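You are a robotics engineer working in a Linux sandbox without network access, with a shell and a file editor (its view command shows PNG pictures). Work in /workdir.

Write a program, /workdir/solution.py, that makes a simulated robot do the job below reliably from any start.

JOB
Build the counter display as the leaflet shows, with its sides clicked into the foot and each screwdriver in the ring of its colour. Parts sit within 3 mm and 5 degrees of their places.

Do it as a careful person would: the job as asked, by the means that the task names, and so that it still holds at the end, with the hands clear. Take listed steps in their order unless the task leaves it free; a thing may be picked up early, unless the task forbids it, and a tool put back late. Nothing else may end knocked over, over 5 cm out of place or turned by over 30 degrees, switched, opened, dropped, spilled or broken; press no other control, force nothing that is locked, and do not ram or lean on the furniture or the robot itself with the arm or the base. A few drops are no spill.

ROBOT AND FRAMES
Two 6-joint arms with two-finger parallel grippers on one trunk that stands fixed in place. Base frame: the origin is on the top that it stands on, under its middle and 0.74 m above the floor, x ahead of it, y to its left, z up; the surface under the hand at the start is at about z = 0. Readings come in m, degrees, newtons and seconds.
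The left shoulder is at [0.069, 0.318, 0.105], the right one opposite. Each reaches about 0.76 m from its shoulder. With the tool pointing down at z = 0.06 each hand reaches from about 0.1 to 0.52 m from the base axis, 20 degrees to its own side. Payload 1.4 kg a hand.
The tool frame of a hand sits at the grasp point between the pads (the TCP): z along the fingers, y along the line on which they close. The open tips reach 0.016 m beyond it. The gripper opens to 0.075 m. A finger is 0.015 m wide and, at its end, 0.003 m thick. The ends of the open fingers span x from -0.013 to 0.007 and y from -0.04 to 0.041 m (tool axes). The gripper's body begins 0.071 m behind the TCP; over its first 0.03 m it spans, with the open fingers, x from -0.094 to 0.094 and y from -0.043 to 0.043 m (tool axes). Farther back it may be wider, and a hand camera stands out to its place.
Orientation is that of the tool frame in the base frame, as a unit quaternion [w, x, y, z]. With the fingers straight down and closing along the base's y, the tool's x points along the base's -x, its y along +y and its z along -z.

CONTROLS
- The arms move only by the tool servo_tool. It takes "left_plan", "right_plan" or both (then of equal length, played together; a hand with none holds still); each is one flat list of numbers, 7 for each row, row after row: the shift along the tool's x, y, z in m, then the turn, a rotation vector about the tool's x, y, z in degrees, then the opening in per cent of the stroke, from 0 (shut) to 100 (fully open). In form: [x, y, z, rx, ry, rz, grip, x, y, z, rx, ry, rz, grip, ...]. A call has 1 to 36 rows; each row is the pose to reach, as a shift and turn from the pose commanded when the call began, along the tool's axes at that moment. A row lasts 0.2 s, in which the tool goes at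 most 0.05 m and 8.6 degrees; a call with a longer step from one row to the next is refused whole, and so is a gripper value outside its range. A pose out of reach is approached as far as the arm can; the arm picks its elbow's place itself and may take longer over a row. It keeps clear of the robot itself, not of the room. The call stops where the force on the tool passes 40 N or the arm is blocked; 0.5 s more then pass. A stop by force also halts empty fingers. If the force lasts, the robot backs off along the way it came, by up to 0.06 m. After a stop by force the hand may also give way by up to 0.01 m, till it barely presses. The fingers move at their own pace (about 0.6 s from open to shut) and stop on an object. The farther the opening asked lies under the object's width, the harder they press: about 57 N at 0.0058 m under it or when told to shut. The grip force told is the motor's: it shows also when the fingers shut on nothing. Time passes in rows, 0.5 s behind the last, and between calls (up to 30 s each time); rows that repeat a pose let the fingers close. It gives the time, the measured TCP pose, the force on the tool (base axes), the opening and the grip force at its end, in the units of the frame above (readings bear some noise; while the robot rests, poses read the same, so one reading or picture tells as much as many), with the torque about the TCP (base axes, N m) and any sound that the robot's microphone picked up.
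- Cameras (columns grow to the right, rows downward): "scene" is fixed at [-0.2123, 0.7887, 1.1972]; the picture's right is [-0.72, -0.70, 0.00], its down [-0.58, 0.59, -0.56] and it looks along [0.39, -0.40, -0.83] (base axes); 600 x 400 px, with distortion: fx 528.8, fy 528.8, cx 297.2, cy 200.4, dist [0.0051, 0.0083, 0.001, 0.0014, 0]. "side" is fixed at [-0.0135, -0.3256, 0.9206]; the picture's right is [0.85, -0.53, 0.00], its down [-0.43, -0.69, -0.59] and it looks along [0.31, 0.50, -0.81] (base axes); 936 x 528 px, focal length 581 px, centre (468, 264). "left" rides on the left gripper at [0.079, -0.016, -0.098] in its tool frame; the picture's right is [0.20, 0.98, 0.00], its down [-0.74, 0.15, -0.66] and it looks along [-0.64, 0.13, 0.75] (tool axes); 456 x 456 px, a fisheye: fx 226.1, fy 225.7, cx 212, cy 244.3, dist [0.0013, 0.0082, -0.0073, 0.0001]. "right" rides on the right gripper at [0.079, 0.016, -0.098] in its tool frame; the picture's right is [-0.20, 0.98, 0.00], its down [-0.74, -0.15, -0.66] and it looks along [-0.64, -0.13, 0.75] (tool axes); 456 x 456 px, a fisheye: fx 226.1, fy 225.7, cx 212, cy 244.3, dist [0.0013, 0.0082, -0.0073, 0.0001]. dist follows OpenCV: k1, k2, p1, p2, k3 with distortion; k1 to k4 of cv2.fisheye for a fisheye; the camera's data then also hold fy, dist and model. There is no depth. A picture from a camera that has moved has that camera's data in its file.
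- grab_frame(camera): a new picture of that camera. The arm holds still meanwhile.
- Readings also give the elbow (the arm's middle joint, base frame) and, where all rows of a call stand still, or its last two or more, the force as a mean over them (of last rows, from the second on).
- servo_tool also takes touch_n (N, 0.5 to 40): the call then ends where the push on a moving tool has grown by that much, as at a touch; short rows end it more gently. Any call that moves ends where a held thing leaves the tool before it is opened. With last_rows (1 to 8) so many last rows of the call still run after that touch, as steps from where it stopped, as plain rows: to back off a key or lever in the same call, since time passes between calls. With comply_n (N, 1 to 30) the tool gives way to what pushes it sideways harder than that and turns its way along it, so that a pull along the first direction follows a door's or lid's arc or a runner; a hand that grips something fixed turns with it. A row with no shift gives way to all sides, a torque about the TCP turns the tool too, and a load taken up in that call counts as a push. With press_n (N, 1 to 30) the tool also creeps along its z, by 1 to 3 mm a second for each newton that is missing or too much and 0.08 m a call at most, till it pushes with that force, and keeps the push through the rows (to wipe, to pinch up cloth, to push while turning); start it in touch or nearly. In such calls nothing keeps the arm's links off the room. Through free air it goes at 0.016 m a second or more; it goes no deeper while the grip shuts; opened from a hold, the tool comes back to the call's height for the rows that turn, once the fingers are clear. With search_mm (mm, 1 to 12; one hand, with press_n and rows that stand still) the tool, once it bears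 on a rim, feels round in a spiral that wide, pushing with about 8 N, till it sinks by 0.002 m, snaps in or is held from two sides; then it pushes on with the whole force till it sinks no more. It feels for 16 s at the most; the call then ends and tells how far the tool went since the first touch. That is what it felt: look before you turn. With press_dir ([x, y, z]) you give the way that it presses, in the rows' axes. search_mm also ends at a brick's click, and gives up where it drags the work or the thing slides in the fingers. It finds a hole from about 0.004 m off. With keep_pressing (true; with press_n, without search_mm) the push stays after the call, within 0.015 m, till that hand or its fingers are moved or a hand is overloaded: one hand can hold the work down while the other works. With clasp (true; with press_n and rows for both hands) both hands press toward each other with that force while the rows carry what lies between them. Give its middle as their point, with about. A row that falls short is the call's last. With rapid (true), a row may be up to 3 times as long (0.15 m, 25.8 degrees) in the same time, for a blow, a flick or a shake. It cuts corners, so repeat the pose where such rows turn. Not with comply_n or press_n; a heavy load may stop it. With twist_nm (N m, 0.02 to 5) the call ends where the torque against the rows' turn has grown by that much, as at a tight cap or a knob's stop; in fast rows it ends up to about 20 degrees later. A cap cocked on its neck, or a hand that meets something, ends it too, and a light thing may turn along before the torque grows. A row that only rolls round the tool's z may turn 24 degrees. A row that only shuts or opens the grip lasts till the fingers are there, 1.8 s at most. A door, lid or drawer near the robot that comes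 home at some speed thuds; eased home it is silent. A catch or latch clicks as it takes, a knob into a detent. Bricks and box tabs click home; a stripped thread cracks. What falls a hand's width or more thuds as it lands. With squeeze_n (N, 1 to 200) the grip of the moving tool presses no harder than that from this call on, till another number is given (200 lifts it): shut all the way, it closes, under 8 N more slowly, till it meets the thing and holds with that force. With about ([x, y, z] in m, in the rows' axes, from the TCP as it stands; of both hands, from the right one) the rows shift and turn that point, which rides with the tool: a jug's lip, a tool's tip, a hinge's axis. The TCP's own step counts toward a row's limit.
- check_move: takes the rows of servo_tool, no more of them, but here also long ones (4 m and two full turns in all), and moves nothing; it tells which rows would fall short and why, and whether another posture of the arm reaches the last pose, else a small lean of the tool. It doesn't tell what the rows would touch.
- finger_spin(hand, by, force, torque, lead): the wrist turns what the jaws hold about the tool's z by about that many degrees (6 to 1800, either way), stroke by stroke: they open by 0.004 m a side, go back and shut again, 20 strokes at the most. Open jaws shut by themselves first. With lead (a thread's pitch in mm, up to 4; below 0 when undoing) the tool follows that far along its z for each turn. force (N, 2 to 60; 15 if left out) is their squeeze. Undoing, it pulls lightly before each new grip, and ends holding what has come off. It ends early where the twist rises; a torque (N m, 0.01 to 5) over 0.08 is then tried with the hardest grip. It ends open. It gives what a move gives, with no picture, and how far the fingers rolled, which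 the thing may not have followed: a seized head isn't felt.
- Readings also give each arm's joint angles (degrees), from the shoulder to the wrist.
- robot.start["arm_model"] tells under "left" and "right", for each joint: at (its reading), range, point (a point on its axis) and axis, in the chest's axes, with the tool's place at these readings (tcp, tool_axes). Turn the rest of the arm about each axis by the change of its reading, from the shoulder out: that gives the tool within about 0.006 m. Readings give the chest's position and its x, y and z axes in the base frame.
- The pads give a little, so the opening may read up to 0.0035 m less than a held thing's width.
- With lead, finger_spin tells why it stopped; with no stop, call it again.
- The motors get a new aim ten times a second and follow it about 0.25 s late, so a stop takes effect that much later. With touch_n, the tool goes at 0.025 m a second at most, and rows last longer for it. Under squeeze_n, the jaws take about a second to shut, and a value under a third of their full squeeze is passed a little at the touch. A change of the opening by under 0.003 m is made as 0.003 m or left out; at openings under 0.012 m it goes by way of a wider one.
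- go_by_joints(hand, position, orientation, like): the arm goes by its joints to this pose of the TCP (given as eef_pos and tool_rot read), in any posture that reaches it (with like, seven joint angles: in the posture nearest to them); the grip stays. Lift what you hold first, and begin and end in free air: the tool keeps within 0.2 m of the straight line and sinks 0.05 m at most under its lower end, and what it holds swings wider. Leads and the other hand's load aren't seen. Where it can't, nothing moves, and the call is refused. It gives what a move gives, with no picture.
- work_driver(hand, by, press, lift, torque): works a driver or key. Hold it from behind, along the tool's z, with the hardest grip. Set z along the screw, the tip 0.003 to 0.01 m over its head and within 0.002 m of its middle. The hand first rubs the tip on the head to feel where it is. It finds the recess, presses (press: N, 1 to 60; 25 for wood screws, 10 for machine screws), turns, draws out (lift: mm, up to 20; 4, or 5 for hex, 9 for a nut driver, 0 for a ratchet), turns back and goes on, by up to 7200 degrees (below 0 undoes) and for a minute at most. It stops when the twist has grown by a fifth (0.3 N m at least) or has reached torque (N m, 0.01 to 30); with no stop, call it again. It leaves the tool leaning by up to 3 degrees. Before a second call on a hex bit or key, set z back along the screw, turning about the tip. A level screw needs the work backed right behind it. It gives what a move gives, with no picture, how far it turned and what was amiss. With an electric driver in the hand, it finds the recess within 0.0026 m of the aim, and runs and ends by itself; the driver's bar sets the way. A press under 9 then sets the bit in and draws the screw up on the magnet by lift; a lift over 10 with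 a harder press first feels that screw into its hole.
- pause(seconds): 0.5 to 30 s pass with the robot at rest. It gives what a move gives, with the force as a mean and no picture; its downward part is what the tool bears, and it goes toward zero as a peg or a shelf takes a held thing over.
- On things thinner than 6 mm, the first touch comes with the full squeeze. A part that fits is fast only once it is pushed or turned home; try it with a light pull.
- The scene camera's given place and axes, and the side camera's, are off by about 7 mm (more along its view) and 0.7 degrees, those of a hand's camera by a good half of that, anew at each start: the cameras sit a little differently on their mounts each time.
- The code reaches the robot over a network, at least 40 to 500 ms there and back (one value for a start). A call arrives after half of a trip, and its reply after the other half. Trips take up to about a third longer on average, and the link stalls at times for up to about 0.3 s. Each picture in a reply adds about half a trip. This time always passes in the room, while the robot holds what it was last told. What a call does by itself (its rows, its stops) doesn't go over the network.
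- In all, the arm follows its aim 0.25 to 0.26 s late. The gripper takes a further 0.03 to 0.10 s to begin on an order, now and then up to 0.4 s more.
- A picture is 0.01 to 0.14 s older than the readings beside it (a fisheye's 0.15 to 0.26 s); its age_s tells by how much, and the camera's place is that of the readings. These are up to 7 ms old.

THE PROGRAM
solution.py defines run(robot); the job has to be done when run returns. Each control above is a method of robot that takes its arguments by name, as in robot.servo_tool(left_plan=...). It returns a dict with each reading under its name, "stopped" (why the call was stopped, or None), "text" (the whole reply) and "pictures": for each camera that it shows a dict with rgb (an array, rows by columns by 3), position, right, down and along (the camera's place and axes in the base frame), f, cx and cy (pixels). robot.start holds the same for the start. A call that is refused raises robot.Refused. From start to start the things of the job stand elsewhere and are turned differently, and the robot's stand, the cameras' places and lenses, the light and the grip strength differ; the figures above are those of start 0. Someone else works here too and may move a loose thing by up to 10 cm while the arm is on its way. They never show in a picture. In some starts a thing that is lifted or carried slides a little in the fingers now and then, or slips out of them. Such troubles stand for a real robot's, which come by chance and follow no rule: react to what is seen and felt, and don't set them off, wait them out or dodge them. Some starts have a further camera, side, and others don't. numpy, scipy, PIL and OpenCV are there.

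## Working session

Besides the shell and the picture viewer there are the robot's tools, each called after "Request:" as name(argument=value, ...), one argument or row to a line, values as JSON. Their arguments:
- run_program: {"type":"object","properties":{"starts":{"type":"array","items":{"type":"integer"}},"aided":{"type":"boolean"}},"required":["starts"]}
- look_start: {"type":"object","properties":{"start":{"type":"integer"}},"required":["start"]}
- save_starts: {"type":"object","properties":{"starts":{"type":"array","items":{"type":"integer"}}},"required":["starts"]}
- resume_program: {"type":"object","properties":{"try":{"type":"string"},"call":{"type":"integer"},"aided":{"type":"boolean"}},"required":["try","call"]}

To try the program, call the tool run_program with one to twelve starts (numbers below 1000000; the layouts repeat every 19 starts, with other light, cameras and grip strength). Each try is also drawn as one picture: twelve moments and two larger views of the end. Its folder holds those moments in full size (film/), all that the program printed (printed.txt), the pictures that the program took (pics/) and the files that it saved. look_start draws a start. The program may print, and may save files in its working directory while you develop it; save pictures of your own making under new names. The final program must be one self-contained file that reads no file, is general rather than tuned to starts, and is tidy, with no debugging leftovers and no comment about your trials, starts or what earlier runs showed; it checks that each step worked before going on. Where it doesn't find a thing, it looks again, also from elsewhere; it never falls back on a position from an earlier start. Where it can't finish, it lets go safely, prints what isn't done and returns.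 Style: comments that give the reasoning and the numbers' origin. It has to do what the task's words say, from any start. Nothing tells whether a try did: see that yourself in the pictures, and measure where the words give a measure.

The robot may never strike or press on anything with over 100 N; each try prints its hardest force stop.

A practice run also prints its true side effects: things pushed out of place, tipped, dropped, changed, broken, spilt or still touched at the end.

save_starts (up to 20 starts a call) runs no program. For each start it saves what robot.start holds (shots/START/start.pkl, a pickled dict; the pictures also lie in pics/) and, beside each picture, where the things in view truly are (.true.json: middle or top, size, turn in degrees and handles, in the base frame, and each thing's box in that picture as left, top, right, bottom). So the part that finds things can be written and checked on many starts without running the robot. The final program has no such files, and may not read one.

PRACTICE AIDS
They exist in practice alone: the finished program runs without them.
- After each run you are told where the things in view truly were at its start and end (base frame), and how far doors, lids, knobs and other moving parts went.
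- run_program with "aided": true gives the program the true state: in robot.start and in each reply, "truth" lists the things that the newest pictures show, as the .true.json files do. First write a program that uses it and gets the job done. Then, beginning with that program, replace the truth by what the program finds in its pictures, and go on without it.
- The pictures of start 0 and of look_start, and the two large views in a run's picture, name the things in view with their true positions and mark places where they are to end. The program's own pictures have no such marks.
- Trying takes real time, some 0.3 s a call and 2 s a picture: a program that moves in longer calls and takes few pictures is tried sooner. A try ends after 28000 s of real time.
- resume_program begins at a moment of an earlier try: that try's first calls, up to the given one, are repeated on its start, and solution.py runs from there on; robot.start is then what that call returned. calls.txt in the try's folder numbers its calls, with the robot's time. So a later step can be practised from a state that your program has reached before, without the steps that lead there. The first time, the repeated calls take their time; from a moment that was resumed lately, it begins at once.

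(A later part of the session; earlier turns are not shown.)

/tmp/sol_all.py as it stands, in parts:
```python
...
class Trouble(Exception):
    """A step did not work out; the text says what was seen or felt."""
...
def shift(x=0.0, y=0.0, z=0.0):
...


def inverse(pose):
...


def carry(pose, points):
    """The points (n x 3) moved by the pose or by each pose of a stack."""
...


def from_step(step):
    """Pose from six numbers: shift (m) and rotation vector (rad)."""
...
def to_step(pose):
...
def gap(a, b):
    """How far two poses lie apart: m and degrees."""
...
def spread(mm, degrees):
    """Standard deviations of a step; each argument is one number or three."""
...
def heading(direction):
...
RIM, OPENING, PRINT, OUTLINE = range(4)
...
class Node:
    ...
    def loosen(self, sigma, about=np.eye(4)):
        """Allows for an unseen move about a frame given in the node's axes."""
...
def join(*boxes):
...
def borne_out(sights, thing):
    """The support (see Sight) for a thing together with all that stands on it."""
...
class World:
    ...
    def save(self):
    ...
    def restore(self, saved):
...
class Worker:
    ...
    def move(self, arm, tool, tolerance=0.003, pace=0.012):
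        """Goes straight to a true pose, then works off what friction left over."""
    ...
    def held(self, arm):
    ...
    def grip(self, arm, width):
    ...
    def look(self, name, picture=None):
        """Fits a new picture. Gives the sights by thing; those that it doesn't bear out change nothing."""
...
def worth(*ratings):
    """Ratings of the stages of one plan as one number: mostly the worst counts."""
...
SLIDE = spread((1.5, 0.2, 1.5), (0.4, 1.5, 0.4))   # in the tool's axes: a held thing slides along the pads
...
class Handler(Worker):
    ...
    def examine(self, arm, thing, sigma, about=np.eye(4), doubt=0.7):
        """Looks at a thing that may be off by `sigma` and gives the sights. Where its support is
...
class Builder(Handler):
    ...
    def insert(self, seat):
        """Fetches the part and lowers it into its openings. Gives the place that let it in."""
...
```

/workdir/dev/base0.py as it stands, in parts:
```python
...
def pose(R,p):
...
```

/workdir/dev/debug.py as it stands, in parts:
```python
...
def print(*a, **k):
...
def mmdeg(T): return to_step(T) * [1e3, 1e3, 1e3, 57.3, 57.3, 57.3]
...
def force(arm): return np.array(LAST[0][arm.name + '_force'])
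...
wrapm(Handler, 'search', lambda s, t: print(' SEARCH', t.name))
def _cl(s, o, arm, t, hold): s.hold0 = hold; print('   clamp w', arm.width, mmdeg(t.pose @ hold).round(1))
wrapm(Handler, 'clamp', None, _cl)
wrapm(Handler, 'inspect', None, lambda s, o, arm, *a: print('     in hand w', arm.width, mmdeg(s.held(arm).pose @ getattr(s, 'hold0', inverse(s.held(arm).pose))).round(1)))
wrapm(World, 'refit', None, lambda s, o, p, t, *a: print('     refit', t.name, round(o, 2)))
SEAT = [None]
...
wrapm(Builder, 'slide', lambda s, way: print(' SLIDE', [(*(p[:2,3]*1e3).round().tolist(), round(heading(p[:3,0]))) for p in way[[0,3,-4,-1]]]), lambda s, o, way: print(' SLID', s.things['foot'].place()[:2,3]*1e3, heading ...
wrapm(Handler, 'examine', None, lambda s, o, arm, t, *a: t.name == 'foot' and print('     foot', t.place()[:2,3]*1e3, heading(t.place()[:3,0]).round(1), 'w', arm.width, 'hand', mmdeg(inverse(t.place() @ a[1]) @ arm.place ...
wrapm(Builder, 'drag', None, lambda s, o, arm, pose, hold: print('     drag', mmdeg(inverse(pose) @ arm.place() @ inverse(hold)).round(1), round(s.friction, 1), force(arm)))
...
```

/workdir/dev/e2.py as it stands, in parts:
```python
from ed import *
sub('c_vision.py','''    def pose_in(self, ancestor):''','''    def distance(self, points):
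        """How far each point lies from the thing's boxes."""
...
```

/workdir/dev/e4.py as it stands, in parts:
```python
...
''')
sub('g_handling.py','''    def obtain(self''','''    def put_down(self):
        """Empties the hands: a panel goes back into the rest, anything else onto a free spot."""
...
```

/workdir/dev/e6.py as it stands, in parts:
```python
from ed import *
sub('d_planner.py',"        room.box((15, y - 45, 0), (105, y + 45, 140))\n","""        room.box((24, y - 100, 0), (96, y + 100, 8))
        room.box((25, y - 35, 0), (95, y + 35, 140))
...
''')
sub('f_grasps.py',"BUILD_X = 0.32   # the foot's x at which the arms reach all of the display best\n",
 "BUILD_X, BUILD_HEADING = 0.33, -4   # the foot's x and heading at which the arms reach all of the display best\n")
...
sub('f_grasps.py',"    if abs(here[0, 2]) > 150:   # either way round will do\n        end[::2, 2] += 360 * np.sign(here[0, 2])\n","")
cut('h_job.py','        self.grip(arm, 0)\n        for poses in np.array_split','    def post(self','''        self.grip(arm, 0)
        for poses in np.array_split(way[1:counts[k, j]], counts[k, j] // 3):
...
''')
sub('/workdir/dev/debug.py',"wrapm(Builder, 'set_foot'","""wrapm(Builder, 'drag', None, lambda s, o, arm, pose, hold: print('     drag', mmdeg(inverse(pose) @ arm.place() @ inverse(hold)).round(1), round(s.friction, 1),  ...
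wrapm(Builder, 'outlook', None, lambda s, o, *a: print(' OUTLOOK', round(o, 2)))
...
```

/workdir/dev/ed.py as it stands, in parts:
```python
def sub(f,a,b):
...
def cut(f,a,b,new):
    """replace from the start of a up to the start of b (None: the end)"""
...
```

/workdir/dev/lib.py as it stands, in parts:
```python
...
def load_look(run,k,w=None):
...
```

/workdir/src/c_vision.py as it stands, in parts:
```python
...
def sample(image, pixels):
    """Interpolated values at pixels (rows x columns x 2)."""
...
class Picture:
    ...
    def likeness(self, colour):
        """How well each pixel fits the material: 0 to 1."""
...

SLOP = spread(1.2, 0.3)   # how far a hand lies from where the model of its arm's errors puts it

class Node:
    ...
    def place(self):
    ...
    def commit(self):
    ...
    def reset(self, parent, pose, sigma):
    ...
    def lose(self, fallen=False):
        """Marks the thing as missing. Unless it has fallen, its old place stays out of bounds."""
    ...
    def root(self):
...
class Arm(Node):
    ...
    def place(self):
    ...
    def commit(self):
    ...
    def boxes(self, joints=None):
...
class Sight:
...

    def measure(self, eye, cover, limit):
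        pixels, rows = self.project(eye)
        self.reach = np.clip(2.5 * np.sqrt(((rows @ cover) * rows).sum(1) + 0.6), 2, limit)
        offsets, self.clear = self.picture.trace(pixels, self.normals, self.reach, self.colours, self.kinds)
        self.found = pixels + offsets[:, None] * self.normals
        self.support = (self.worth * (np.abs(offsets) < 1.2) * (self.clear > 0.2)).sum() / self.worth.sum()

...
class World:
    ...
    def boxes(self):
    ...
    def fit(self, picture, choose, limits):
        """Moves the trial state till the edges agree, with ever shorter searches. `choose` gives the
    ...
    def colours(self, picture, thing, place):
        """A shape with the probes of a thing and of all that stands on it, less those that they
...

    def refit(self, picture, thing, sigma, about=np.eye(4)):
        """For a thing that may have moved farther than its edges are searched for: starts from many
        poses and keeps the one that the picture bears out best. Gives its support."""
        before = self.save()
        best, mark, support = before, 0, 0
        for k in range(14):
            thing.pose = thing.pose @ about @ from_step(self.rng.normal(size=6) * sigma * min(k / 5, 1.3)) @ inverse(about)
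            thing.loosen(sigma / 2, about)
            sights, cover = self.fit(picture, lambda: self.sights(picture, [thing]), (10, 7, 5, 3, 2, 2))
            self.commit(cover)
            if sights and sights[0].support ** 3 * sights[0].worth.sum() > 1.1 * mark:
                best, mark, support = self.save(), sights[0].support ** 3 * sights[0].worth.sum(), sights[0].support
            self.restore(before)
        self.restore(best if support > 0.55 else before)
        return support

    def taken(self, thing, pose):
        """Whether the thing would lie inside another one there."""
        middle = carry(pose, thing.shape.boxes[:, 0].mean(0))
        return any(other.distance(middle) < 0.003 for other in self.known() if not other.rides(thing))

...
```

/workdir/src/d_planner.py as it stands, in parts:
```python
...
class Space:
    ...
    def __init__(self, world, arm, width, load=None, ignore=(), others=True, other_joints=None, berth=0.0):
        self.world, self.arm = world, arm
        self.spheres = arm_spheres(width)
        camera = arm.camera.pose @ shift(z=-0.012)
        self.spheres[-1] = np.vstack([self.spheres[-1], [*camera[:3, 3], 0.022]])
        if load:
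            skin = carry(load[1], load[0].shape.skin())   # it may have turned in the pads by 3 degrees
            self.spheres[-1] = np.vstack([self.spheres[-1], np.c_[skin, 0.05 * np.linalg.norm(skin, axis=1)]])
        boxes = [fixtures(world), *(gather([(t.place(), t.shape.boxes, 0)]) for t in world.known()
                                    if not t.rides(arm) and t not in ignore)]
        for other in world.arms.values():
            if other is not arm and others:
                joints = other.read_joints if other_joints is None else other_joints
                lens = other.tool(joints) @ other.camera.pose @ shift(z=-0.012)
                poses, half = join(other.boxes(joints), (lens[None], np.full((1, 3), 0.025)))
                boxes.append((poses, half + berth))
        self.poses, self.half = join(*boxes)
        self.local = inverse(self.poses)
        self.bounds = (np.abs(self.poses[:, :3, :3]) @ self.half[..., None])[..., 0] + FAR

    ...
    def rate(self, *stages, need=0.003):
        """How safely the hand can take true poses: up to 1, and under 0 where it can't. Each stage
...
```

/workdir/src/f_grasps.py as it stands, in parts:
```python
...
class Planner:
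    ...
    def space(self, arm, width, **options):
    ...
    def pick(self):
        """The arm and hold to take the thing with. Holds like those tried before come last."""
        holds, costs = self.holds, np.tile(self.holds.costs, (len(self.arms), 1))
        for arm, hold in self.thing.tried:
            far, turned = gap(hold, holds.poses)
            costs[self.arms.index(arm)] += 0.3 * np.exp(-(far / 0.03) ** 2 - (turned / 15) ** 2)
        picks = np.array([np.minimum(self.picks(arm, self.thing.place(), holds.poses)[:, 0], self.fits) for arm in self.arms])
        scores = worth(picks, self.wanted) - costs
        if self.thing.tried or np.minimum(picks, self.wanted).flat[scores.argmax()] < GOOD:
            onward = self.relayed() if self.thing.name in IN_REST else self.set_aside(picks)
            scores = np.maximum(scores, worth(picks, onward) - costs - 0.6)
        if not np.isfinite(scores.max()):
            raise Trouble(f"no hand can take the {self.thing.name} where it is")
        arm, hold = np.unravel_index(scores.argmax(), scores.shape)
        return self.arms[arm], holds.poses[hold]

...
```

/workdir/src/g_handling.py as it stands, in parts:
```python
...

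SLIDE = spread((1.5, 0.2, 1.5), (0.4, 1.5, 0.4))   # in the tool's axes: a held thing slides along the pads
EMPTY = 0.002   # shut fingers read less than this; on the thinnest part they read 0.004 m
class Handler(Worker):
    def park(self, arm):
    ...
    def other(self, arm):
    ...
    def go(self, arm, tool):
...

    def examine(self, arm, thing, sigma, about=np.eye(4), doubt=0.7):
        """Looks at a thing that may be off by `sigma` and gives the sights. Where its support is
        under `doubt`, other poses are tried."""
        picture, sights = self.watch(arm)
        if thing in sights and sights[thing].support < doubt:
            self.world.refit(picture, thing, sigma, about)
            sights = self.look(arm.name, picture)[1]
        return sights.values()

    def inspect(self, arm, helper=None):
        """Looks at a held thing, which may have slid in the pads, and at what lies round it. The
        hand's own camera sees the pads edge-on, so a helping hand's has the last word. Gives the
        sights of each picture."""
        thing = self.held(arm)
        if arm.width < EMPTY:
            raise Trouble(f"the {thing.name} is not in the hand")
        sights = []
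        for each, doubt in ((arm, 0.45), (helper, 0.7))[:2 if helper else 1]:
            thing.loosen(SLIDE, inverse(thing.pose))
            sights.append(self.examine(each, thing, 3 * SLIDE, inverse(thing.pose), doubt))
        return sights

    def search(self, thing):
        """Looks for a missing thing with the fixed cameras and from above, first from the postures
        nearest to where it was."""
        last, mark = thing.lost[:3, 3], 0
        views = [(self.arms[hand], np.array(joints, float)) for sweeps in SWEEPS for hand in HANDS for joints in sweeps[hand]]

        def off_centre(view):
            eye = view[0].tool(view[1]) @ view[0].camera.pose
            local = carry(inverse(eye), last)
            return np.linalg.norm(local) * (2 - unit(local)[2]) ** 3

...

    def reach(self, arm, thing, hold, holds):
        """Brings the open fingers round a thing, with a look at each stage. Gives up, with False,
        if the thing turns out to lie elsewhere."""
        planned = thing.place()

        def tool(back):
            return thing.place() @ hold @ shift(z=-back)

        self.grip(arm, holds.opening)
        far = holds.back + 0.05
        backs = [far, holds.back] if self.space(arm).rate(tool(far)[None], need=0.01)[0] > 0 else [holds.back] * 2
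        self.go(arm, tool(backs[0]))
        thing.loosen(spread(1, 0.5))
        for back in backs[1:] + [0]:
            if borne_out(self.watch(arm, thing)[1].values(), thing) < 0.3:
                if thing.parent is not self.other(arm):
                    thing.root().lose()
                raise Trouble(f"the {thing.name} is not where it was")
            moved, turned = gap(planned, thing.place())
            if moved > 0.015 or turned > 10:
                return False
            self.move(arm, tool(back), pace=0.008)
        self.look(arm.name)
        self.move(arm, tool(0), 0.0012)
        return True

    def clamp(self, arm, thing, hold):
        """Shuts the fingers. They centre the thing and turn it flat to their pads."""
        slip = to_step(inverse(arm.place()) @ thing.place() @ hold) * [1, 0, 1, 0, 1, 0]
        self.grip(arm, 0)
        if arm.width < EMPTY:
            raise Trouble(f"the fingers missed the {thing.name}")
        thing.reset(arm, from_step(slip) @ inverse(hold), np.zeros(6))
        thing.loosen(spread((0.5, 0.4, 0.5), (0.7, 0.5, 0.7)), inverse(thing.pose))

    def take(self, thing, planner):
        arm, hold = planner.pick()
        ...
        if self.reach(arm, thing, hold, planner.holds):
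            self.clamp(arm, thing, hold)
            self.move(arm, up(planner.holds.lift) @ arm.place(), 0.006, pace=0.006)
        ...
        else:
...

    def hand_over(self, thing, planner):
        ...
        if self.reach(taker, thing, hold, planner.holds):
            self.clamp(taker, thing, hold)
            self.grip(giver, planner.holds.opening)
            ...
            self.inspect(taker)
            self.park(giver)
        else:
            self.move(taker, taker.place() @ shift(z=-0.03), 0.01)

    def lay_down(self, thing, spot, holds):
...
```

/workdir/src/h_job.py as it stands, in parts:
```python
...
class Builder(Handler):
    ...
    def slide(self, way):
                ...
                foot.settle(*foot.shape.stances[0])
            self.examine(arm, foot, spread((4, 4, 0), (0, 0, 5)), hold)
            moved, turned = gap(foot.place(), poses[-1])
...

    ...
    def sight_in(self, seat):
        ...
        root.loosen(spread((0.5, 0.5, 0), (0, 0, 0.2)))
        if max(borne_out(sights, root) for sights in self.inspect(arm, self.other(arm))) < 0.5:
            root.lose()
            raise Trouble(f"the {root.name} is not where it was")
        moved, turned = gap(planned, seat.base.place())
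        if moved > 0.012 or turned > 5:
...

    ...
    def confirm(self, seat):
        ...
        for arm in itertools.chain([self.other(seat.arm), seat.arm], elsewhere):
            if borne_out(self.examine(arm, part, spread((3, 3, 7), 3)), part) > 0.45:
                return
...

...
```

```bash
cd /workdir/dev; cat > t72.py <<'E'
from lib import *
import re
def cases(own):
    out=[]
    for f in sorted(glob.glob('/workdir/runs/038_start*/log.txt')):
        L=open(f).read().split('\n');done=set()
        for i,l in enumerate(L):
            m=re.match(r' PICK (\w+)',l)
            if m: part=m[1];cnt=0
            if l.startswith('     seen') and L[i-1].startswith('     in hand'):
                cnt+=1
                if cnt==2 and part not in done and not ('start53' in f and part=='green') and not ('start55' in f and part=='first'):
                    done.add(part);j=i-2;ks=[]
                    while L[j].startswith(('  look','     refit','     found')):
                        if L[j].startswith('  look'): ks.append((L[j].split()[2],int(L[j].split()[1])))
                        j-=1
                    h=ks[0][0]
                    out.append((f.split('/')[-2],part,[k for n,k in ks if (n!=h)==own][0]))
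    return out
class T(Builder):
    def watch(s,arm,*a): return s.look(arm.name,s.pic)
own=sys.argv[1]=='own';rng=np.random.default_rng(1);res={};t0=time.time();W={}
C=cases(own)[int(sys.argv[2])::int(sys.argv[3])]
for run,part,k in C:
    w,name,pic=load_look(run,k,W.get(run));W={run:w};w.__class__=T;w.pic=pic
    th=next(t for n,t in w.things.items() if n.startswith(part))
    w.look(name,pic);true=th.pose.copy();saved=w.world.save()
    seat=next(s for s in w.seats if s.part is th)
    for mag in (0,.008,.018):
        w.world.restore(saved);a=rng.uniform(0,6.28)
        th.pose=from_step([mag*np.cos(a),0,mag*np.sin(a),0,rng.normal()*mag*4,0])@true
        th.loosen(SLIDE,inverse(th.pose))
        t1=time.time()
        S=w.examine(w.arms[name],th,3*SLIDE,inverse(th.pose),*([] if len(sys.argv)>4 else [0.45 if own else 0.7]))
        err=np.linalg.norm(carry(th.pose,seat.points)-carry(true,seat.points),axis=1).max()*1e3
        res.setdefault((part if part in('sign',) else 'side' if part in('first','second') else 'rail' if part in ('two','three') else 'long' if part in('yellow','blue','red') else 'stub',mag),[]).append((err,time.time()-t1,borne_out(S,th)))
for k in sorted(res):
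    v=np.array(res[k]);print(k,len(v),'ok<2: %d'%(v[:,0]<2).sum(),'t %.2f'%v[:,1].mean(),'bad:',' '.join('%.0f(%.2f)'%(e,s) for e,_,s in v if e>=2))
E
(python3 t72.py own 0 2 > /tmp/o1.txt 2>&1 &); python3 t72.py helper 0 2; sleep 20; cat /tmp/o1.txt
```

```text
('long', 0) 13 ok<2: 13 t 1.41 bad: 
('long', 0.008) 13 ok<2: 7 t 4.24 bad: 3(0.87) 3(0.85) 3(0.89) 6(0.88) 3(0.90) 2(0.82)
('long', 0.018) 13 ok<2: 2 t 4.53 bad: 12(0.63) 23(0.24) 2(0.37) 2(0.84) 25(0.60) 11(0.68) 16(0.25) 3(0.91) 15(0.21) 18(0.44) 24(0.42)
('rail', 0) 12 ok<2: 12 t 0.87 bad: 
('rail', 0.008) 12 ok<2: 7 t 1.82 bad: 7(0.78) 5(0.95) 8(0.88) 5(0.79) 7(0.78)
('rail', 0.018) 12 ok<2: 3 t 3.60 bad: 19(0.55) 16(0.77) 11(0.94) 4(0.77) 16(0.75) 18(0.75) 12(0.80) 8(0.75) 18(0.23)
('side', 0) 11 ok<2: 11 t 0.85 bad: 
('side', 0.008) 11 ok<2: 7 t 2.14 bad: 5(0.74) 2(0.81) 4(0.72) 5(0.70)
('side', 0.018) 11 ok<2: 4 t 3.45 bad: 20(0.14) 35(0.18) 11(0.59) 10(0.14) 16(0.26) 25(0.14) 14(0.19)
('sign', 0) 11 ok<2: 11 t 0.58 bad: 
('sign', 0.008) 11 ok<2: 4 t 1.25 bad: 5(0.97) 8(0.80) 5(0.93) 6(0.73) 4(0.72) 8(0.78) 7(0.85)
('sign', 0.018) 11 ok<2: 3 t 2.89 bad: 8(0.98) 7(0.82) 8(0.80) 17(0.70) 25(0.80) 8(0.96) 8(0.88) 7(0.85)
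('stub', 0) 12 ok<2: 12 t 1.82 bad: 
('stub', 0.008) 12 ok<2: 8 t 4.55 bad: 7(0.44) 3(0.70) 2(0.70) 3(0.80)
('stub', 0.018) 12 ok<2: 1 t 5.41 bad: 18(0.16) 19(0.37) 16(0.10) 17(0.37) 18(0.16) 18(0.19) 17(0.20) 18(0.39) 22(0.07) 18(0.31) 17(0.11)
('long', 0) 13 ok<2: 13 t 1.33 bad: 
('long', 0.008) 13 ok<2: 4 t 3.03 bad: 6(0.46) 7(0.46) 10(0.51) 3(0.79) 4(0.81) 14(0.48) 5(0.76) 2(0.70) 13(0.69)
('long', 0.018) 13 ok<2: 1 t 4.11 bad: 16(0.36) 23(0.32) 5(0.27) 2(0.12) 5(0.65) 19(0.44) 16(0.10) 7(0.76) 19(0.51) 15(0.18) 16(0.47) 24(0.13)
('rail', 0) 12 ok<2: 12 t 0.92 bad: 
('rail', 0.008) 12 ok<2: 10 t 2.19 bad: 7(0.47) 2(0.98)
('rail', 0.018) 12 ok<2: 5 t 3.74 bad: 3(0.90) 20(0.32) 19(0.22) 19(0.47) 25(0.34) 28(0.27) 18(0.18)
('side', 0) 11 ok<2: 11 t 0.81 bad: 
('side', 0.008) 11 ok<2: 2 t 0.80 bad: 4(0.83) 7(0.77) 4(0.83) 3(0.86) 4(0.89) 6(0.65) 4(0.82) 5(0.75) 3(0.90)
('side', 0.018) 11 ok<2: 1 t 2.30 bad: 3(0.94) 7(0.82) 36(0.57) 18(0.56) 7(0.57) 18(0.56) 7(0.70) 14(0.60) 4(0.67) 11(0.54)
('sign', 0) 11 ok<2: 9 t 0.97 bad: 2(0.66) 2(0.71)
('sign', 0.008) 11 ok<2: 0 t 1.00 bad: 7(0.64) 8(0.75) 9(0.73) 9(0.67) 12(0.54) 5(0.75) 7(0.59) 10(0.66) 7(0.58) 9(0.53) 4(0.83)
('sign', 0.018) 11 ok<2: 0 t 2.97 bad: 14(0.68) 18(0.73) 12(0.69) 8(0.69) 26(0.61) 32(0.66) 32(0.58) 30(0.69) 16(0.71) 26(0.27) 22(0.68)
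('stub', 0) 12 ok<2: 12 t 1.76 bad: 
('stub', 0.008) 12 ok<2: 3 t 3.01 bad: 3(0.77) 5(0.56) 3(0.67) 5(0.65) 4(0.59) 8(0.60) 7(0.51) 4(0.51) 11(0.56)
('stub', 0.018) 12 ok<2: 0 t 5.89 bad: 18(0.26) 19(0.25) 14(0.53) 17(0.27) 18(0.35) 10(0.54) 18(0.25) 17(0.13) 12(0.58) 22(0.23) 18(0.20) 17(0.34)
```

```bash
cd /workdir; cat > /tmp/e1.py <<'E'
import sys; sys.path.insert(0,'/workdir/dev')
from ed import *
sub('c_vision.py','''    def measure(self, eye, cover, limit):
''','''    def contrast(self, poses):
        """For each pose of the thing in the camera's axes: how much more of its colours lies just
        inside its edges than just outside."""
        pixels, out = self.picture.pixels(carry(poses, self.points)), np.zeros(len(poses))
        for colour in np.unique(self.colours[self.kinds != RIM]):
            own, like = (self.colours == colour) & (self.kinds != RIM), self.picture.likeness(int(colour))
            for step in (1.5 * self.normals[own], 5 * self.normals[own]):
                out += (sample(like, pixels[:, own] - step) - sample(like, pixels[:, own] + step)) @ self.worth[own]
        return out / (2 * self.worth.sum())

    def measure(self, eye, cover, limit):
''')
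cut('c_vision.py','    def refit(self, picture','    def taken(self','''    def refit(self, picture, sight, sigma, about):
        """For a thing that may have moved farther than its edges are searched for: finds the poses
        at which its colours fit as well or better, and takes the one whose edges the picture bears
        out best. Gives whether the thing was moved."""
        thing, before, rng = sight.thing, self.save(), self.rng
        frame = inverse(picture.camera.place()) @ thing.place() @ about

        def poses(steps):
            return frame @ from_step(steps * sigma) @ inverse(about)

        def score(steps):
            return sight.contrast(poses(steps)) - 0.001 * (steps ** 2).sum(1)

        def apart(steps, step):
            pixels = picture.pixels(carry(poses(np.vstack([step, steps])), sight.points[::len(sight.points) // 12 + 1]))
            return np.linalg.norm(pixels[1:] - pixels[0], axis=-1).max(1)

        steps = rng.normal(size=(1500, 6)) * rng.uniform(0.3, 3, (1500, 1))
        scores, tried = score(steps), np.zeros((1, 6))
        best, mark, least = before, 1.1 * sight.support ** 3 * sight.worth.sum(), 0.9 * score(tried)[0]
        for _ in range(6):
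            step = steps[scores.argmax()]
            scores[apart(steps, step) < 7] = -1
            for scale in (0.6, 0.4, 0.2):
                near = step + scale * rng.normal(size=(80, 6))
                step = near[np.argsort(-score(near))[:5]].mean(0)
            if score(step[None])[0] > least and apart(tried, step).min() > 2:
                tried = np.vstack([tried, step])
                thing.pose = thing.pose @ about @ from_step(step * sigma) @ inverse(about)
                thing.loosen(sigma / 2, about)
                sights, cover = self.fit(picture, lambda: self.sights(picture, [thing]), (6, 4, 3, 2))
                self.commit(cover)
                for new in sights:
                    if new.support > 0.5 and new.support ** 3 * new.worth.sum() > mark:
                        best, mark = self.save(), new.support ** 3 * new.worth.sum()
                self.restore(before)
        self.restore(best)
        return best is not before

''')
cut('g_handling.py','    def examine(self, arm','    def inspect(self','''    def examine(self, arm, thing, sigma, about=np.eye(4)):
        """Looks at a thing that may be off by `sigma` about a frame in its axes. Gives the sights."""
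        picture, sights = self.watch(arm)
        if thing in sights and self.world.refit(picture, sights[thing], sigma, about):
            sights = self.look(arm.name, picture)[1]
        return sights.values()

''')
sub('g_handling.py','''        for each, doubt in ((arm, 0.45), (helper, 0.7))[:2 if helper else 1]:
''','''        for each in filter(None, (arm, helper)):
''')
sub('g_handling.py',''', inverse(thing.pose), doubt))''',''', inverse(thing.pose)))''')
E
python3 /tmp/e1.py; cd dev; (python3 t72.py own 0 2 x > /tmp/o1.txt 2>&1 &); python3 t72.py helper 0 2 x; sleep 20; cat /tmp/o1.txt
```

```text
('long', 0) 13 ok<2: 9 t 1.87 bad: 16(0.92) 3(0.83) 7(0.92) 9(0.89)
('long', 0.008) 13 ok<2: 3 t 3.32 bad: 4(0.90) 6(0.86) 7(0.90) 12(0.84) 8(0.91) 9(0.79) 4(0.93) 5(0.93) 6(0.89) 12(0.89)
('long', 0.018) 13 ok<2: 2 t 3.20 bad: 2(0.88) 4(0.78) 2(0.87) 6(0.85) 6(0.88) 3(0.84) 2(0.97) 3(0.94) 4(0.88) 2(0.90) 18(0.89)
('rail', 0) 12 ok<2: 12 t 1.52 bad: 
('rail', 0.008) 12 ok<2: 10 t 2.56 bad: 4(0.91) 3(0.87)
('rail', 0.018) 12 ok<2: 9 t 2.89 bad: 7(0.80) 12(0.77) 2(0.97)
('side', 0) 11 ok<2: 11 t 1.04 bad: 
('side', 0.008) 11 ok<2: 9 t 1.70 bad: 2(0.92) 4(0.94)
('side', 0.018) 11 ok<2: 9 t 2.34 bad: 2(0.82) 2(0.94)
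('sign', 0) 11 ok<2: 11 t 0.99 bad: 
('sign', 0.008) 11 ok<2: 9 t 1.78 bad: 5(0.97) 3(0.97)
('sign', 0.018) 11 ok<2: 11 t 2.25 bad: 
('stub', 0) 12 ok<2: 10 t 1.30 bad: 5(0.86) 2(0.76)
('stub', 0.008) 12 ok<2: 6 t 2.71 bad: 2(0.91) 3(0.86) 7(0.44) 2(0.81) 5(0.69) 2(0.79)
('stub', 0.018) 12 ok<2: 5 t 3.11 bad: 2(0.83) 8(0.91) 17(0.34) 2(0.71) 3(0.81) 3(0.82) 3(0.83)
('long', 0) 13 ok<2: 7 t 2.27 bad: 5(0.57) 9(0.60) 5(0.75) 5(0.72) 24(0.66) 21(0.78)
('long', 0.008) 13 ok<2: 7 t 2.95 bad: 5(0.56) 5(0.50) 5(0.75) 3(0.68) 4(0.74) 3(0.77)
('long', 0.018) 13 ok<2: 4 t 2.76 bad: 16(0.36) 5(0.50) 2(0.69) 2(0.83) 12(0.73) 7(0.76) 7(0.74) 11(0.72) 23(0.72)
('rail', 0) 12 ok<2: 12 t 1.43 bad: 
('rail', 0.008) 12 ok<2: 11 t 1.89 bad: 2(0.98)
('rail', 0.018) 12 ok<2: 12 t 2.25 bad: 
('side', 0) 11 ok<2: 11 t 1.09 bad: 
('side', 0.008) 11 ok<2: 9 t 1.82 bad: 2(0.94) 3(0.95)
('side', 0.018) 11 ok<2: 9 t 1.92 bad: 2(0.97) 4(0.92)
('sign', 0) 11 ok<2: 5 t 1.78 bad: 3(0.78) 15(0.68) 2(0.71) 4(0.82) 3(0.77) 6(0.85)
('sign', 0.008) 11 ok<2: 2 t 1.79 bad: 4(0.85) 8(0.75) 7(0.80) 5(0.75) 2(0.64) 10(0.66) 5(0.67) 5(0.76) 3(0.82)
('sign', 0.018) 11 ok<2: 0 t 2.36 bad: 5(0.87) 18(0.73) 2(0.89) 11(0.75) 9(0.85) 29(0.75) 3(0.66) 7(0.65) 16(0.71) 2(0.75) 19(0.83)
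('stub', 0) 12 ok<2: 10 t 2.58 bad: 11(0.73) 5(0.65)
('stub', 0.008) 12 ok<2: 3 t 2.91 bad: 3(0.77) 14(0.55) 5(0.72) 5(0.65) 10(0.78) 13(0.68) 3(0.72) 3(0.73) 6(0.64)
('stub', 0.018) 12 ok<2: 4 t 3.42 bad: 10(0.74) 5(0.63) 17(0.52) 2(0.75) 11(0.66) 3(0.73) 4(0.68) 12(0.60)
```

```bash
cd /workdir; cat > /tmp/e1.py <<'E'
import sys; sys.path.insert(0,'/workdir/dev')
from ed import *
cut('c_vision.py','    def refit(self, picture','    def taken(self','''    def rivals(self, sights, sigma, about):
        """Other poses of a thing, as steps about a frame in its axes, at which its colours fit
        all these sights about as well or better."""
        frames = [inverse(sight.picture.camera.place()) @ sight.thing.place() @ about for sight in sights]

        def poses(steps):
            return [frame @ from_step(steps * sigma) @ inverse(about) for frame in frames]

        def score(steps):
            contrast = sum(sight.contrast(pose) for sight, pose in zip(sights, poses(steps)))
            return contrast / sum(sight.worth.sum() for sight in sights) - 0.001 * (steps ** 2).sum(1)

        def apart(steps, step):
            """By how many pixels the poses differ."""
            pixels = np.concatenate([sight.picture.pixels(carry(pose, sight.points[::len(sight.points) // 12 + 1]))
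                                     for sight, pose in zip(sights, poses(np.vstack([step, steps])))], 1)
            return np.linalg.norm(pixels[1:] - pixels[0], axis=-1).max(1)

        steps = self.rng.normal(size=(1500, 6)) * self.rng.uniform(0.3, 3, (1500, 1))
        scores, found = score(steps), np.zeros((1, 6))
        least = 0.9 * score(found)[0]
        for _ in range(5):
            step = steps[scores.argmax()]
            scores[apart(steps, step) < 7] = -1
            for scale in (0.6, 0.4, 0.2):
                near = step + scale * self.rng.normal(size=(80, 6))
                step = near[np.argsort(-score(near))[:5]].mean(0)
            if score(step[None])[0] > least and apart(found, step).min() > 2:
                found = np.vstack([found, step])
        return found[1:] * sigma

    def refit(self, sights, sigma, about):
        """For a thing that may have moved farther than its edges are searched for: moves it to a
        rival pose if the pictures bear that out much better. Gives whether it did."""
        thing, before = sights[0].thing, self.save()

        def mark(step):
            thing.pose, total = thing.pose @ about @ from_step(step) @ inverse(about), 0
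            thing.loosen(sigma / 2, about)
            for picture in (sight.picture for sight in sights[::-1]):
                new, cover = self.fit(picture, lambda: self.sights(picture, [thing]), (6, 4, 3, 2))
                self.commit(cover)
                total += sum(sight.support ** 3 * sight.worth.sum() * (sight.support > 0.4) for sight in new)
            state = self.save()
            self.restore(before)
            return total, state

        best, state = max(map(mark, self.rivals(sights, sigma, about)), key=lambda pair: pair[0], default=(0, None))
        if not best or best < RATIO * mark(np.zeros(6))[0]:
            return False
        self.restore(state)
        return True

''')
sub('c_vision.py','return out / (2 * self.worth.sum())','return out / 2')
sub('c_vision.py','SLOP = spread','RATIO = 1.3\nSLOP = spread')
cut('g_handling.py','    def examine(self, arm','    def search(self','''    def examine(self, arms, thing, sigma, about=np.eye(4)):
        """Looks with each of these hands at a thing that may be off by `sigma` about a frame in its
        axes. Gives the sights of each picture."""
        def looks(pictures):
            for arm, picture in zip(arms, pictures):
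                if thing.parent in self.arms.values():
                    thing.loosen(sigma / 3, about)
                yield self.look(arm.name, picture) if picture else self.watch(arm)

        views = list(looks([None] * len(arms)))
        own = [sights[thing] for _, sights in views if thing in sights]
        if own and self.world.refit(own, sigma, about):
            views = list(looks([picture for picture, _ in views]))
        return [sights.values() for _, sights in views]

    def inspect(self, arm, *helpers):
        """Looks at a held thing, which may have slid in the pads, and at what lies round it. The
        hand's own camera sees the pads edge-on, so a helping hand's has the last word."""
        thing = self.held(arm)
        if arm.width < EMPTY:
            raise Trouble(f"the {thing.name} is not in the hand")
        return self.examine([arm, *helpers], thing, SLIDE, inverse(thing.pose))

''')
sub('g_handling.py','SLIDE = spread((1.5, 0.2, 1.5), (0.4, 1.5, 0.4))','SLIDE = spread((4.5, 0.6, 4.5), (1.2, 4.5, 1.2))')
sub('h_job.py','self.examine(arm, foot,','self.examine([arm], foot,')
sub('h_job.py','borne_out(self.examine(arm, part, spread((3, 3, 7), 3)), part)','borne_out(self.examine([arm], part, spread((3, 3, 7), 3))[0], part)')
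E
python3 /tmp/e1.py; cd dev; cat > t73.py <<'E'
import os
os.environ['OMP_NUM_THREADS']=os.environ['OPENBLAS_NUM_THREADS']='1'
from lib import *
import re,lib
cv2.setNumThreads(1)
def cases():
    out=[]
    for f in sorted(glob.glob('/workdir/runs/038_start*/log.txt')):
        L=open(f).read().split('\n');done=set()
        for i,l in enumerate(L):
            m=re.match(r' PICK (\w+)',l)
            if m: part=m[1];cnt=0
            if l.startswith('     seen') and L[i-1].startswith('     in hand'):
                cnt+=1
                if cnt==2 and part not in done and not ('start53' in f and part=='green') and not ('start55' in f and part=='first'):
                    done.add(part);j=i-2;ks=[]
                    while L[j].startswith(('  look','     refit','     found')):
                        if L[j].startswith('  look'): ks.append((L[j].split()[2],int(L[j].split()[1])))
                        j-=1
                    h=ks[0][0]
                    out.append((f.split('/')[-2],part,[k for n,k in ks if n!=h][0],ks[0][1]))
    return out
class T(Builder):
    def watch(s,arm,*a): return s.look(arm.name,s.pics[arm.name])
if __name__=='__main__':
  own=sys.argv[1]=='own';rng=np.random.default_rng(1);res={};W={};lib.RATIO=float(sys.argv[4])
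  for run,part,k0,k in cases()[int(sys.argv[2])::int(sys.argv[3])]:
    w,n0,p0=load_look(run,k0,W.get(run));W={run:w};w.__class__=T
    w,name,pic=load_look(run,k,w);w.pics={n0:p0,name:pic}
    th=next(t for n,t in w.things.items() if n.startswith(part))
    w.look(name,pic);true=th.pose.copy();saved=w.world.save()
    seat=next(s for s in w.seats if s.part is th)
    for mag in (0,.008,.018):
        w.world.restore(saved);a=rng.uniform(0,6.28)
        th.pose=from_step([mag*np.cos(a),0,mag*np.sin(a),0,rng.normal()*mag*4,0])@true
        t1=time.time()
        S=w.inspect(w.arms[n0],*([] if own else [w.arms[name]]))
        err=np.linalg.norm(carry(th.pose,seat.points)-carry(true,seat.points),axis=1).max()*1e3
        res.setdefault((part if part in('sign',) else 'side' if part in('first','second') else 'rail' if part in ('two','three') else 'long' if part in('yellow','blue','red') else 'stub',mag),[]).append((err,time.time()-t1,borne_out(S[-1],th)))
  for k in sorted(res):
    v=np.array(res[k]);print(k,len(v),'ok: %d'%(v[:,0]<2.5).sum(),'t %.2f'%v[:,1].mean(),'bad:',' '.join('%.0f(%.2f)'%(e,s) for e,_,s in v if e>=2.5))
E
(python3 t73.py own 0 2 1.3 > /tmp/o1.txt 2>&1 &); python3 t73.py both 0 2 1.3; cat /tmp/o1.txt
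```

```text
('long', 0) 13 ok: 13 t 1.38 bad: 
('long', 0.008) 13 ok: 11 t 1.67 bad: 3(0.68) 4(0.68)
('long', 0.018) 13 ok: 10 t 2.54 bad: 4(0.86) 3(0.82) 8(0.88)
('rail', 0) 12 ok: 12 t 1.15 bad: 
('rail', 0.008) 12 ok: 11 t 1.20 bad: 7(0.80)
('rail', 0.018) 12 ok: 12 t 2.25 bad: 
('side', 0) 11 ok: 11 t 1.18 bad: 
('side', 0.008) 11 ok: 11 t 0.98 bad: 
('side', 0.018) 11 ok: 11 t 2.14 bad: 
('sign', 0) 11 ok: 11 t 1.22 bad: 
('sign', 0.008) 11 ok: 8 t 1.15 bad: 3(0.97) 6(0.81) 5(0.69)
('sign', 0.018) 11 ok: 10 t 2.11 bad: 8(0.96)
('stub', 0) 12 ok: 12 t 1.40 bad: 
('stub', 0.008) 12 ok: 10 t 2.32 bad: 5(0.30) 4(0.51)
('stub', 0.018) 12 ok: 12 t 2.85 bad: 
('long', 0) 13 ok: 7 t 0.77 bad: 5(0.51) 3(0.71) 3(0.71) 3(0.72) 3(0.58) 3(0.79)
('long', 0.008) 13 ok: 2 t 1.09 bad: 5(0.59) 13(0.61) 3(0.83) 3(0.71) 9(0.74) 5(0.81) 3(0.68) 9(0.75) 7(0.78) 3(0.80) 3(0.78)
('long', 0.018) 13 ok: 3 t 1.20 bad: 35(0.45) 11(0.54) 4(0.72) 7(0.74) 3(0.83) 16(0.74) 11(0.72) 15(0.75) 10(0.71) 17(0.73)
('rail', 0) 12 ok: 11 t 0.66 bad: 3(0.92)
('rail', 0.008) 12 ok: 10 t 0.79 bad: 3(0.93) 3(0.99)
('rail', 0.018) 12 ok: 11 t 1.14 bad: 3(0.92)
('side', 0) 11 ok: 11 t 0.55 bad: 
('side', 0.008) 11 ok: 5 t 0.55 bad: 4(0.82) 5(0.86) 3(0.86) 4(0.89) 3(0.90) 3(0.81)
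('side', 0.018) 11 ok: 10 t 0.81 bad: 3(0.94)
('sign', 0) 11 ok: 2 t 0.74 bad: 3(0.88) 3(0.89) 4(0.78) 3(0.75) 5(0.66) 5(0.68) 4(0.80) 6(0.73) 3(0.85)
('sign', 0.008) 11 ok: 1 t 0.66 bad: 7(0.86) 8(0.80) 5(0.89) 9(0.64) 6(0.76) 6(0.66) 11(0.65) 9(0.58) 8(0.76) 4(0.85)
('sign', 0.018) 11 ok: 1 t 0.88 bad: 18(0.68) 17(0.72) 4(0.89) 8(0.76) 5(0.82) 32(0.66) 8(0.63) 9(0.65) 17(0.67) 12(0.43)
('stub', 0) 12 ok: 11 t 0.82 bad: 3(0.74)
('stub', 0.008) 12 ok: 3 t 1.07 bad: 6(0.61) 12(0.64) 5(0.64) 4(0.59) 3(0.78) 5(0.75) 7(0.56) 8(0.70) 6(0.60)
('stub', 0.018) 12 ok: 2 t 1.33 bad: 7(0.70) 21(0.70) 12(0.64) 16(0.59) 7(0.75) 5(0.63) 8(0.75) 4(0.70) 5(0.66) 13(0.57)
```

```bash
cd /workdir; cat > /tmp/e1.py <<'E'
import sys; sys.path.insert(0,'/workdir/dev')
from ed import *
sub('c_vision.py','RATIO = 1.3\nSLOP = spread','SLOP = spread')
sub('c_vision.py','best < RATIO * mark','best < 1.3 * mark')
sub('d_planner.py','''            if other is not arm and others:
''','''            if other is not arm:   # the robot keeps a hand about 65 mm from the other arm's base axis
                boxes.append((other.base[None], np.array([[0.068, 0.068, 0.105]])))
            if other is not arm and others:
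''')
cut('g_handling.py','    def reach(self','    def take(self','''    def reach(self, arm, thing, hold, holds):
        """Brings the open fingers round a thing, with a look at each stage. Gives up, with False,
        if the thing turns out to lie elsewhere."""
        planned = thing.place()

        def tool(back):
            return thing.place() @ hold @ shift(z=-back)

        self.grip(arm, holds.opening)
        far = holds.back + 0.05
        self.go(arm, tool(far if self.space(arm).rate(tool(far)[None], need=0.01)[0] > 0 else holds.back))
        thing.loosen(spread(1, 0.5))
        for back, last in ((holds.back, False), (0, False), (0, True)):
            if borne_out(self.watch(arm, thing)[1].values(), thing) < 0.25:
                if thing.parent is not self.other(arm):
                    thing.root().lose()
                raise Trouble(f"the {thing.name} is not where it was")
            moved, turned = gap(planned, thing.place())
            if moved > 0.015 or turned > 10:
                if last:
                    self.move(arm, arm.place() @ shift(z=-holds.back), 0.01)
                return False
            self.move(arm, tool(back), 0.0012 if last else 0.003, pace=0.008)
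        return True

    def clamp(self, arm, thing, hold, holds):
        """Shuts the fingers. They centre the thing and turn it flat to their pads."""
        slip = to_step(inverse(arm.place()) @ thing.place() @ hold) * [1, 0, 1, 0, 1, 0]
        self.grip(arm, 0)
        if arm.width < EMPTY or abs(arm.width - holds.width) > 0.004:   # the pads give up to 3.5 mm
            self.grip(arm, holds.opening)
            raise Trouble(f"the fingers missed the {thing.name}")
        thing.reset(arm, from_step(slip) @ inverse(hold), np.zeros(6))
        thing.loosen(spread((0.5, 0.4, 0.5), (0.7, 0.5, 0.7)), inverse(thing.pose))

''')
sub('g_handling.py','self.clamp(arm, thing, hold)','self.clamp(arm, thing, hold, planner.holds)')
sub('g_handling.py','self.clamp(taker, thing, hold)','self.clamp(taker, thing, hold, planner.holds)')
sub('g_handling.py','''            self.park(giver)
        else:
            self.move(taker, taker.place() @ shift(z=-0.03), 0.01)
''','''            self.park(giver)
''')
sub('h_job.py','''        if max(borne_out(sights, root) for sights in self.inspect(arm, self.other(arm))) < 0.5:
            root.lose()
            raise Trouble(f"the {root.name} is not where it was")
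''','''        views = self.inspect(arm, self.other(arm))
        if max(borne_out(sights, root) for sights in views) < 0.5:
            root.lose()
            raise Trouble(f"the {root.name} is not where it was")
        if max(borne_out(sights, seat.part) for sights in views) < 0.4:
            raise Trouble(f"the {seat.part.name} can't be made out in the hand")
''')
sub('f_grasps.py','+= 0.3 * np.exp(','+= 0.08 + 0.25 * np.exp(')
sub('/workdir/dev/debug.py','def _cl(s, o, arm, t, hold):','def _cl(s, o, arm, t, hold, holds):')
sub('/workdir/dev/debug.py',"lambda s, o, p, t, *a: print('     refit', t.name, round(o, 2)))","lambda s, o, S, *a: o and print('     refit', S[0].thing.name))")
sub('/workdir/dev/debug.py',"""lambda s, o, arm, t, *a: t.name == 'foot' and print('     foot', t.place()[:2,3]*1e3, heading(t.place()[:3,0]).round(1), 'w', arm.width, 'hand', mmdeg(inverse(t.place() @ a[1]) @ arm.place()).round(1), 'F', force(arm)))""","""lambda s, o, arms, t, *a: t.name == 'foot' and print('     foot', t.place()[:2,3]*1e3, heading(t.place()[:3,0]).round(1), 'w', arms[0].width))""")
E
python3 /tmp/e1.py; dev/build.sh dev/x0.py; grep -n "jams" -B28 runs/038_start59/log.txt | grep -v "look\|refit" | cut -c1-150 | tail -14
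```

```text
292-     bear (0,) [ 3.6  0.9 34.1  4.1  0.9 37.2] rot [ 0.8 -0.6 -0.1] F [0.7 0.2 0.1]
293-     bear () [ 2.6 -0.  35.7  3.2 -0.  34.8] rot [-0.2  0.2 -0.2] F [-1.5 -1.9 -1.3]
296-     in hand w 0.0043 [-0.  -0.7  0.6  0.4 -0.4 -0.8]
297-     seen [-0.1 -0.8 37.7 -0.7 -0.8 37.8] rot [ 0.  -0.2  0.2]
298-     bear (0,) [-2.5  0.4 34.  -1.7  0.4 36.4] rot [ 0.6 -0.7 -0.2] F [2.3 3.5 1.5]
299-     bear () [-4.  -1.1 35.8 -3.5 -1.1 34.7] rot [-0.3  0.1 -0.1] F [-0.3  0.2 -2.8]
302-     in hand w 0.0043 [-0.4 -0.5  0.1  0.5 -0.4 -0.5]
303-     seen [-2.3  1.2 41.8 -3.1  1.2 42.6] rot [0.2 0.6 0.2]
304-     bear (0,) [ 0.4  0.4 29.3  0.4  0.3 30.3] rot [0.3 0.  0. ] F [-0.4  0.4  1. ]
307-     in hand w 0.0043 [ 0.1 -0.7  0.6  0.5 -0.5 -0.5]
308-     seen [ 0.9  0.1 28.7  1.7  0.1 29.9] rot [ 0.3 -0.1 -0.2]
309-     bear (np.float64(0.0),) [ 1.5  0.8 25.   2.1  0.8 29.1] rot [ 1.1 -0.7 -0.2] F [-0.3  0.   1.1]
310-     bear () [ 1.5  0.3 36.8  2.6  0.3 35.8] rot [-0.3  0.2 -0.3] F [-1.8 -1.1 -2.6]
311:install: the sign jams
```

Request:
run_program(
  starts=[53],
)

```text
start 53: the program ran to its end; ended at 1161 s after 503 calls; force stops 0; side effects: none; picture: runs/040_start53/film.png
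truly, at the start (base frame, m): display foot middle [0.331, 0.259, 0.013], turned -95.0 degrees; display sign middle [0.325, -0.119, 0.06], turned -1.0 degrees; green stubby screwdriver middle [0.153, 0.468, 0.013], turned -18.0 degrees; orange stubby screwdriver middle [0.23, 0.577, 0.013], turned -8.0 degrees; two-hole rail middle [0.196, 0.218, 0.007], turned -81.0 degrees; red screwdriver middle [0.384, 0.523, 0.013], turned 94.0 degrees; blue screwdriver middle [0.415, 0.61, 0.013], turned 85.0 degrees; yellow screwdriver middle [0.385, 0.454, 0.013], turned 88.0 degrees; three-hole rail middle [0.458, 0.198, 0.007], turned -89.0 degrees; stepped display side middle [0.287, 0.021, 0.101], turned -91.0 degrees; stepped display side middle [0.286, -0.049, 0.101], turned -91.0 degrees; clear model cover middle [0.425, -0.27, 0.012], turned -90.0 degrees; toothed ratchet wheel middle [0.275, -0.26, 0.025], turned -90.0 degrees; wide bronze bush middle [0.27, -0.35, 0.005], turned -90.0 degrees; yellow selector cam middle [0.265, -0.173, 0.029], turned -20.0 degrees; yellow bit holder carton middle [0.245, 0.81, 0.008], turned 5.0 degrees
truly, at the end (base frame, m): display foot middle [0.331, 0.259, 0.013], turned -95.0 degrees; display sign middle [0.382, 0.254, 0.216], turned -95.0 degrees; green stubby screwdriver middle [0.298, 0.3, 0.098], turned -127.0 degrees; orange stubby screwdriver middle [0.289, 0.224, 0.098], turned -75.0 degrees; two-hole rail middle [0.293, 0.262, 0.081], turned -95.0 degrees; red screwdriver middle [0.352, 0.331, 0.136], turned -133.0 degrees; blue screwdriver middle [0.343, 0.259, 0.136], turned -147.0 degrees; yellow screwdriver middle [0.338, 0.186, 0.136], turned -65.0 degrees; three-hole rail middle [0.344, 0.258, 0.129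], turned -95.0 degrees; stepped display side middle [0.342, 0.368, 0.102], turned -95.0 degrees; stepped display side middle [0.321, 0.149, 0.102], turned -95.0 degrees; ratchet model base middle [0.325, -0.52, 0.037], turned -90.0 degrees; wide bronze bush middle [0.27, -0.35, 0.005], turned -90.0 degrees; toothed ratchet wheel middle [0.275, -0.26, 0.025], turned -90.0 degrees; green model pawl middle [0.317, -0.723, 0.011], turned -82.0 degrees; clear model cover middle [0.425, -0.27, 0.012], turned -90.0 degrees
truly, parts that move: brown mailer right inner wall turns from 90 (shut) to 0 (open) degrees: -0 at the start, -0 to -0 on the way, -0 at the end
[159] The display is built.
```

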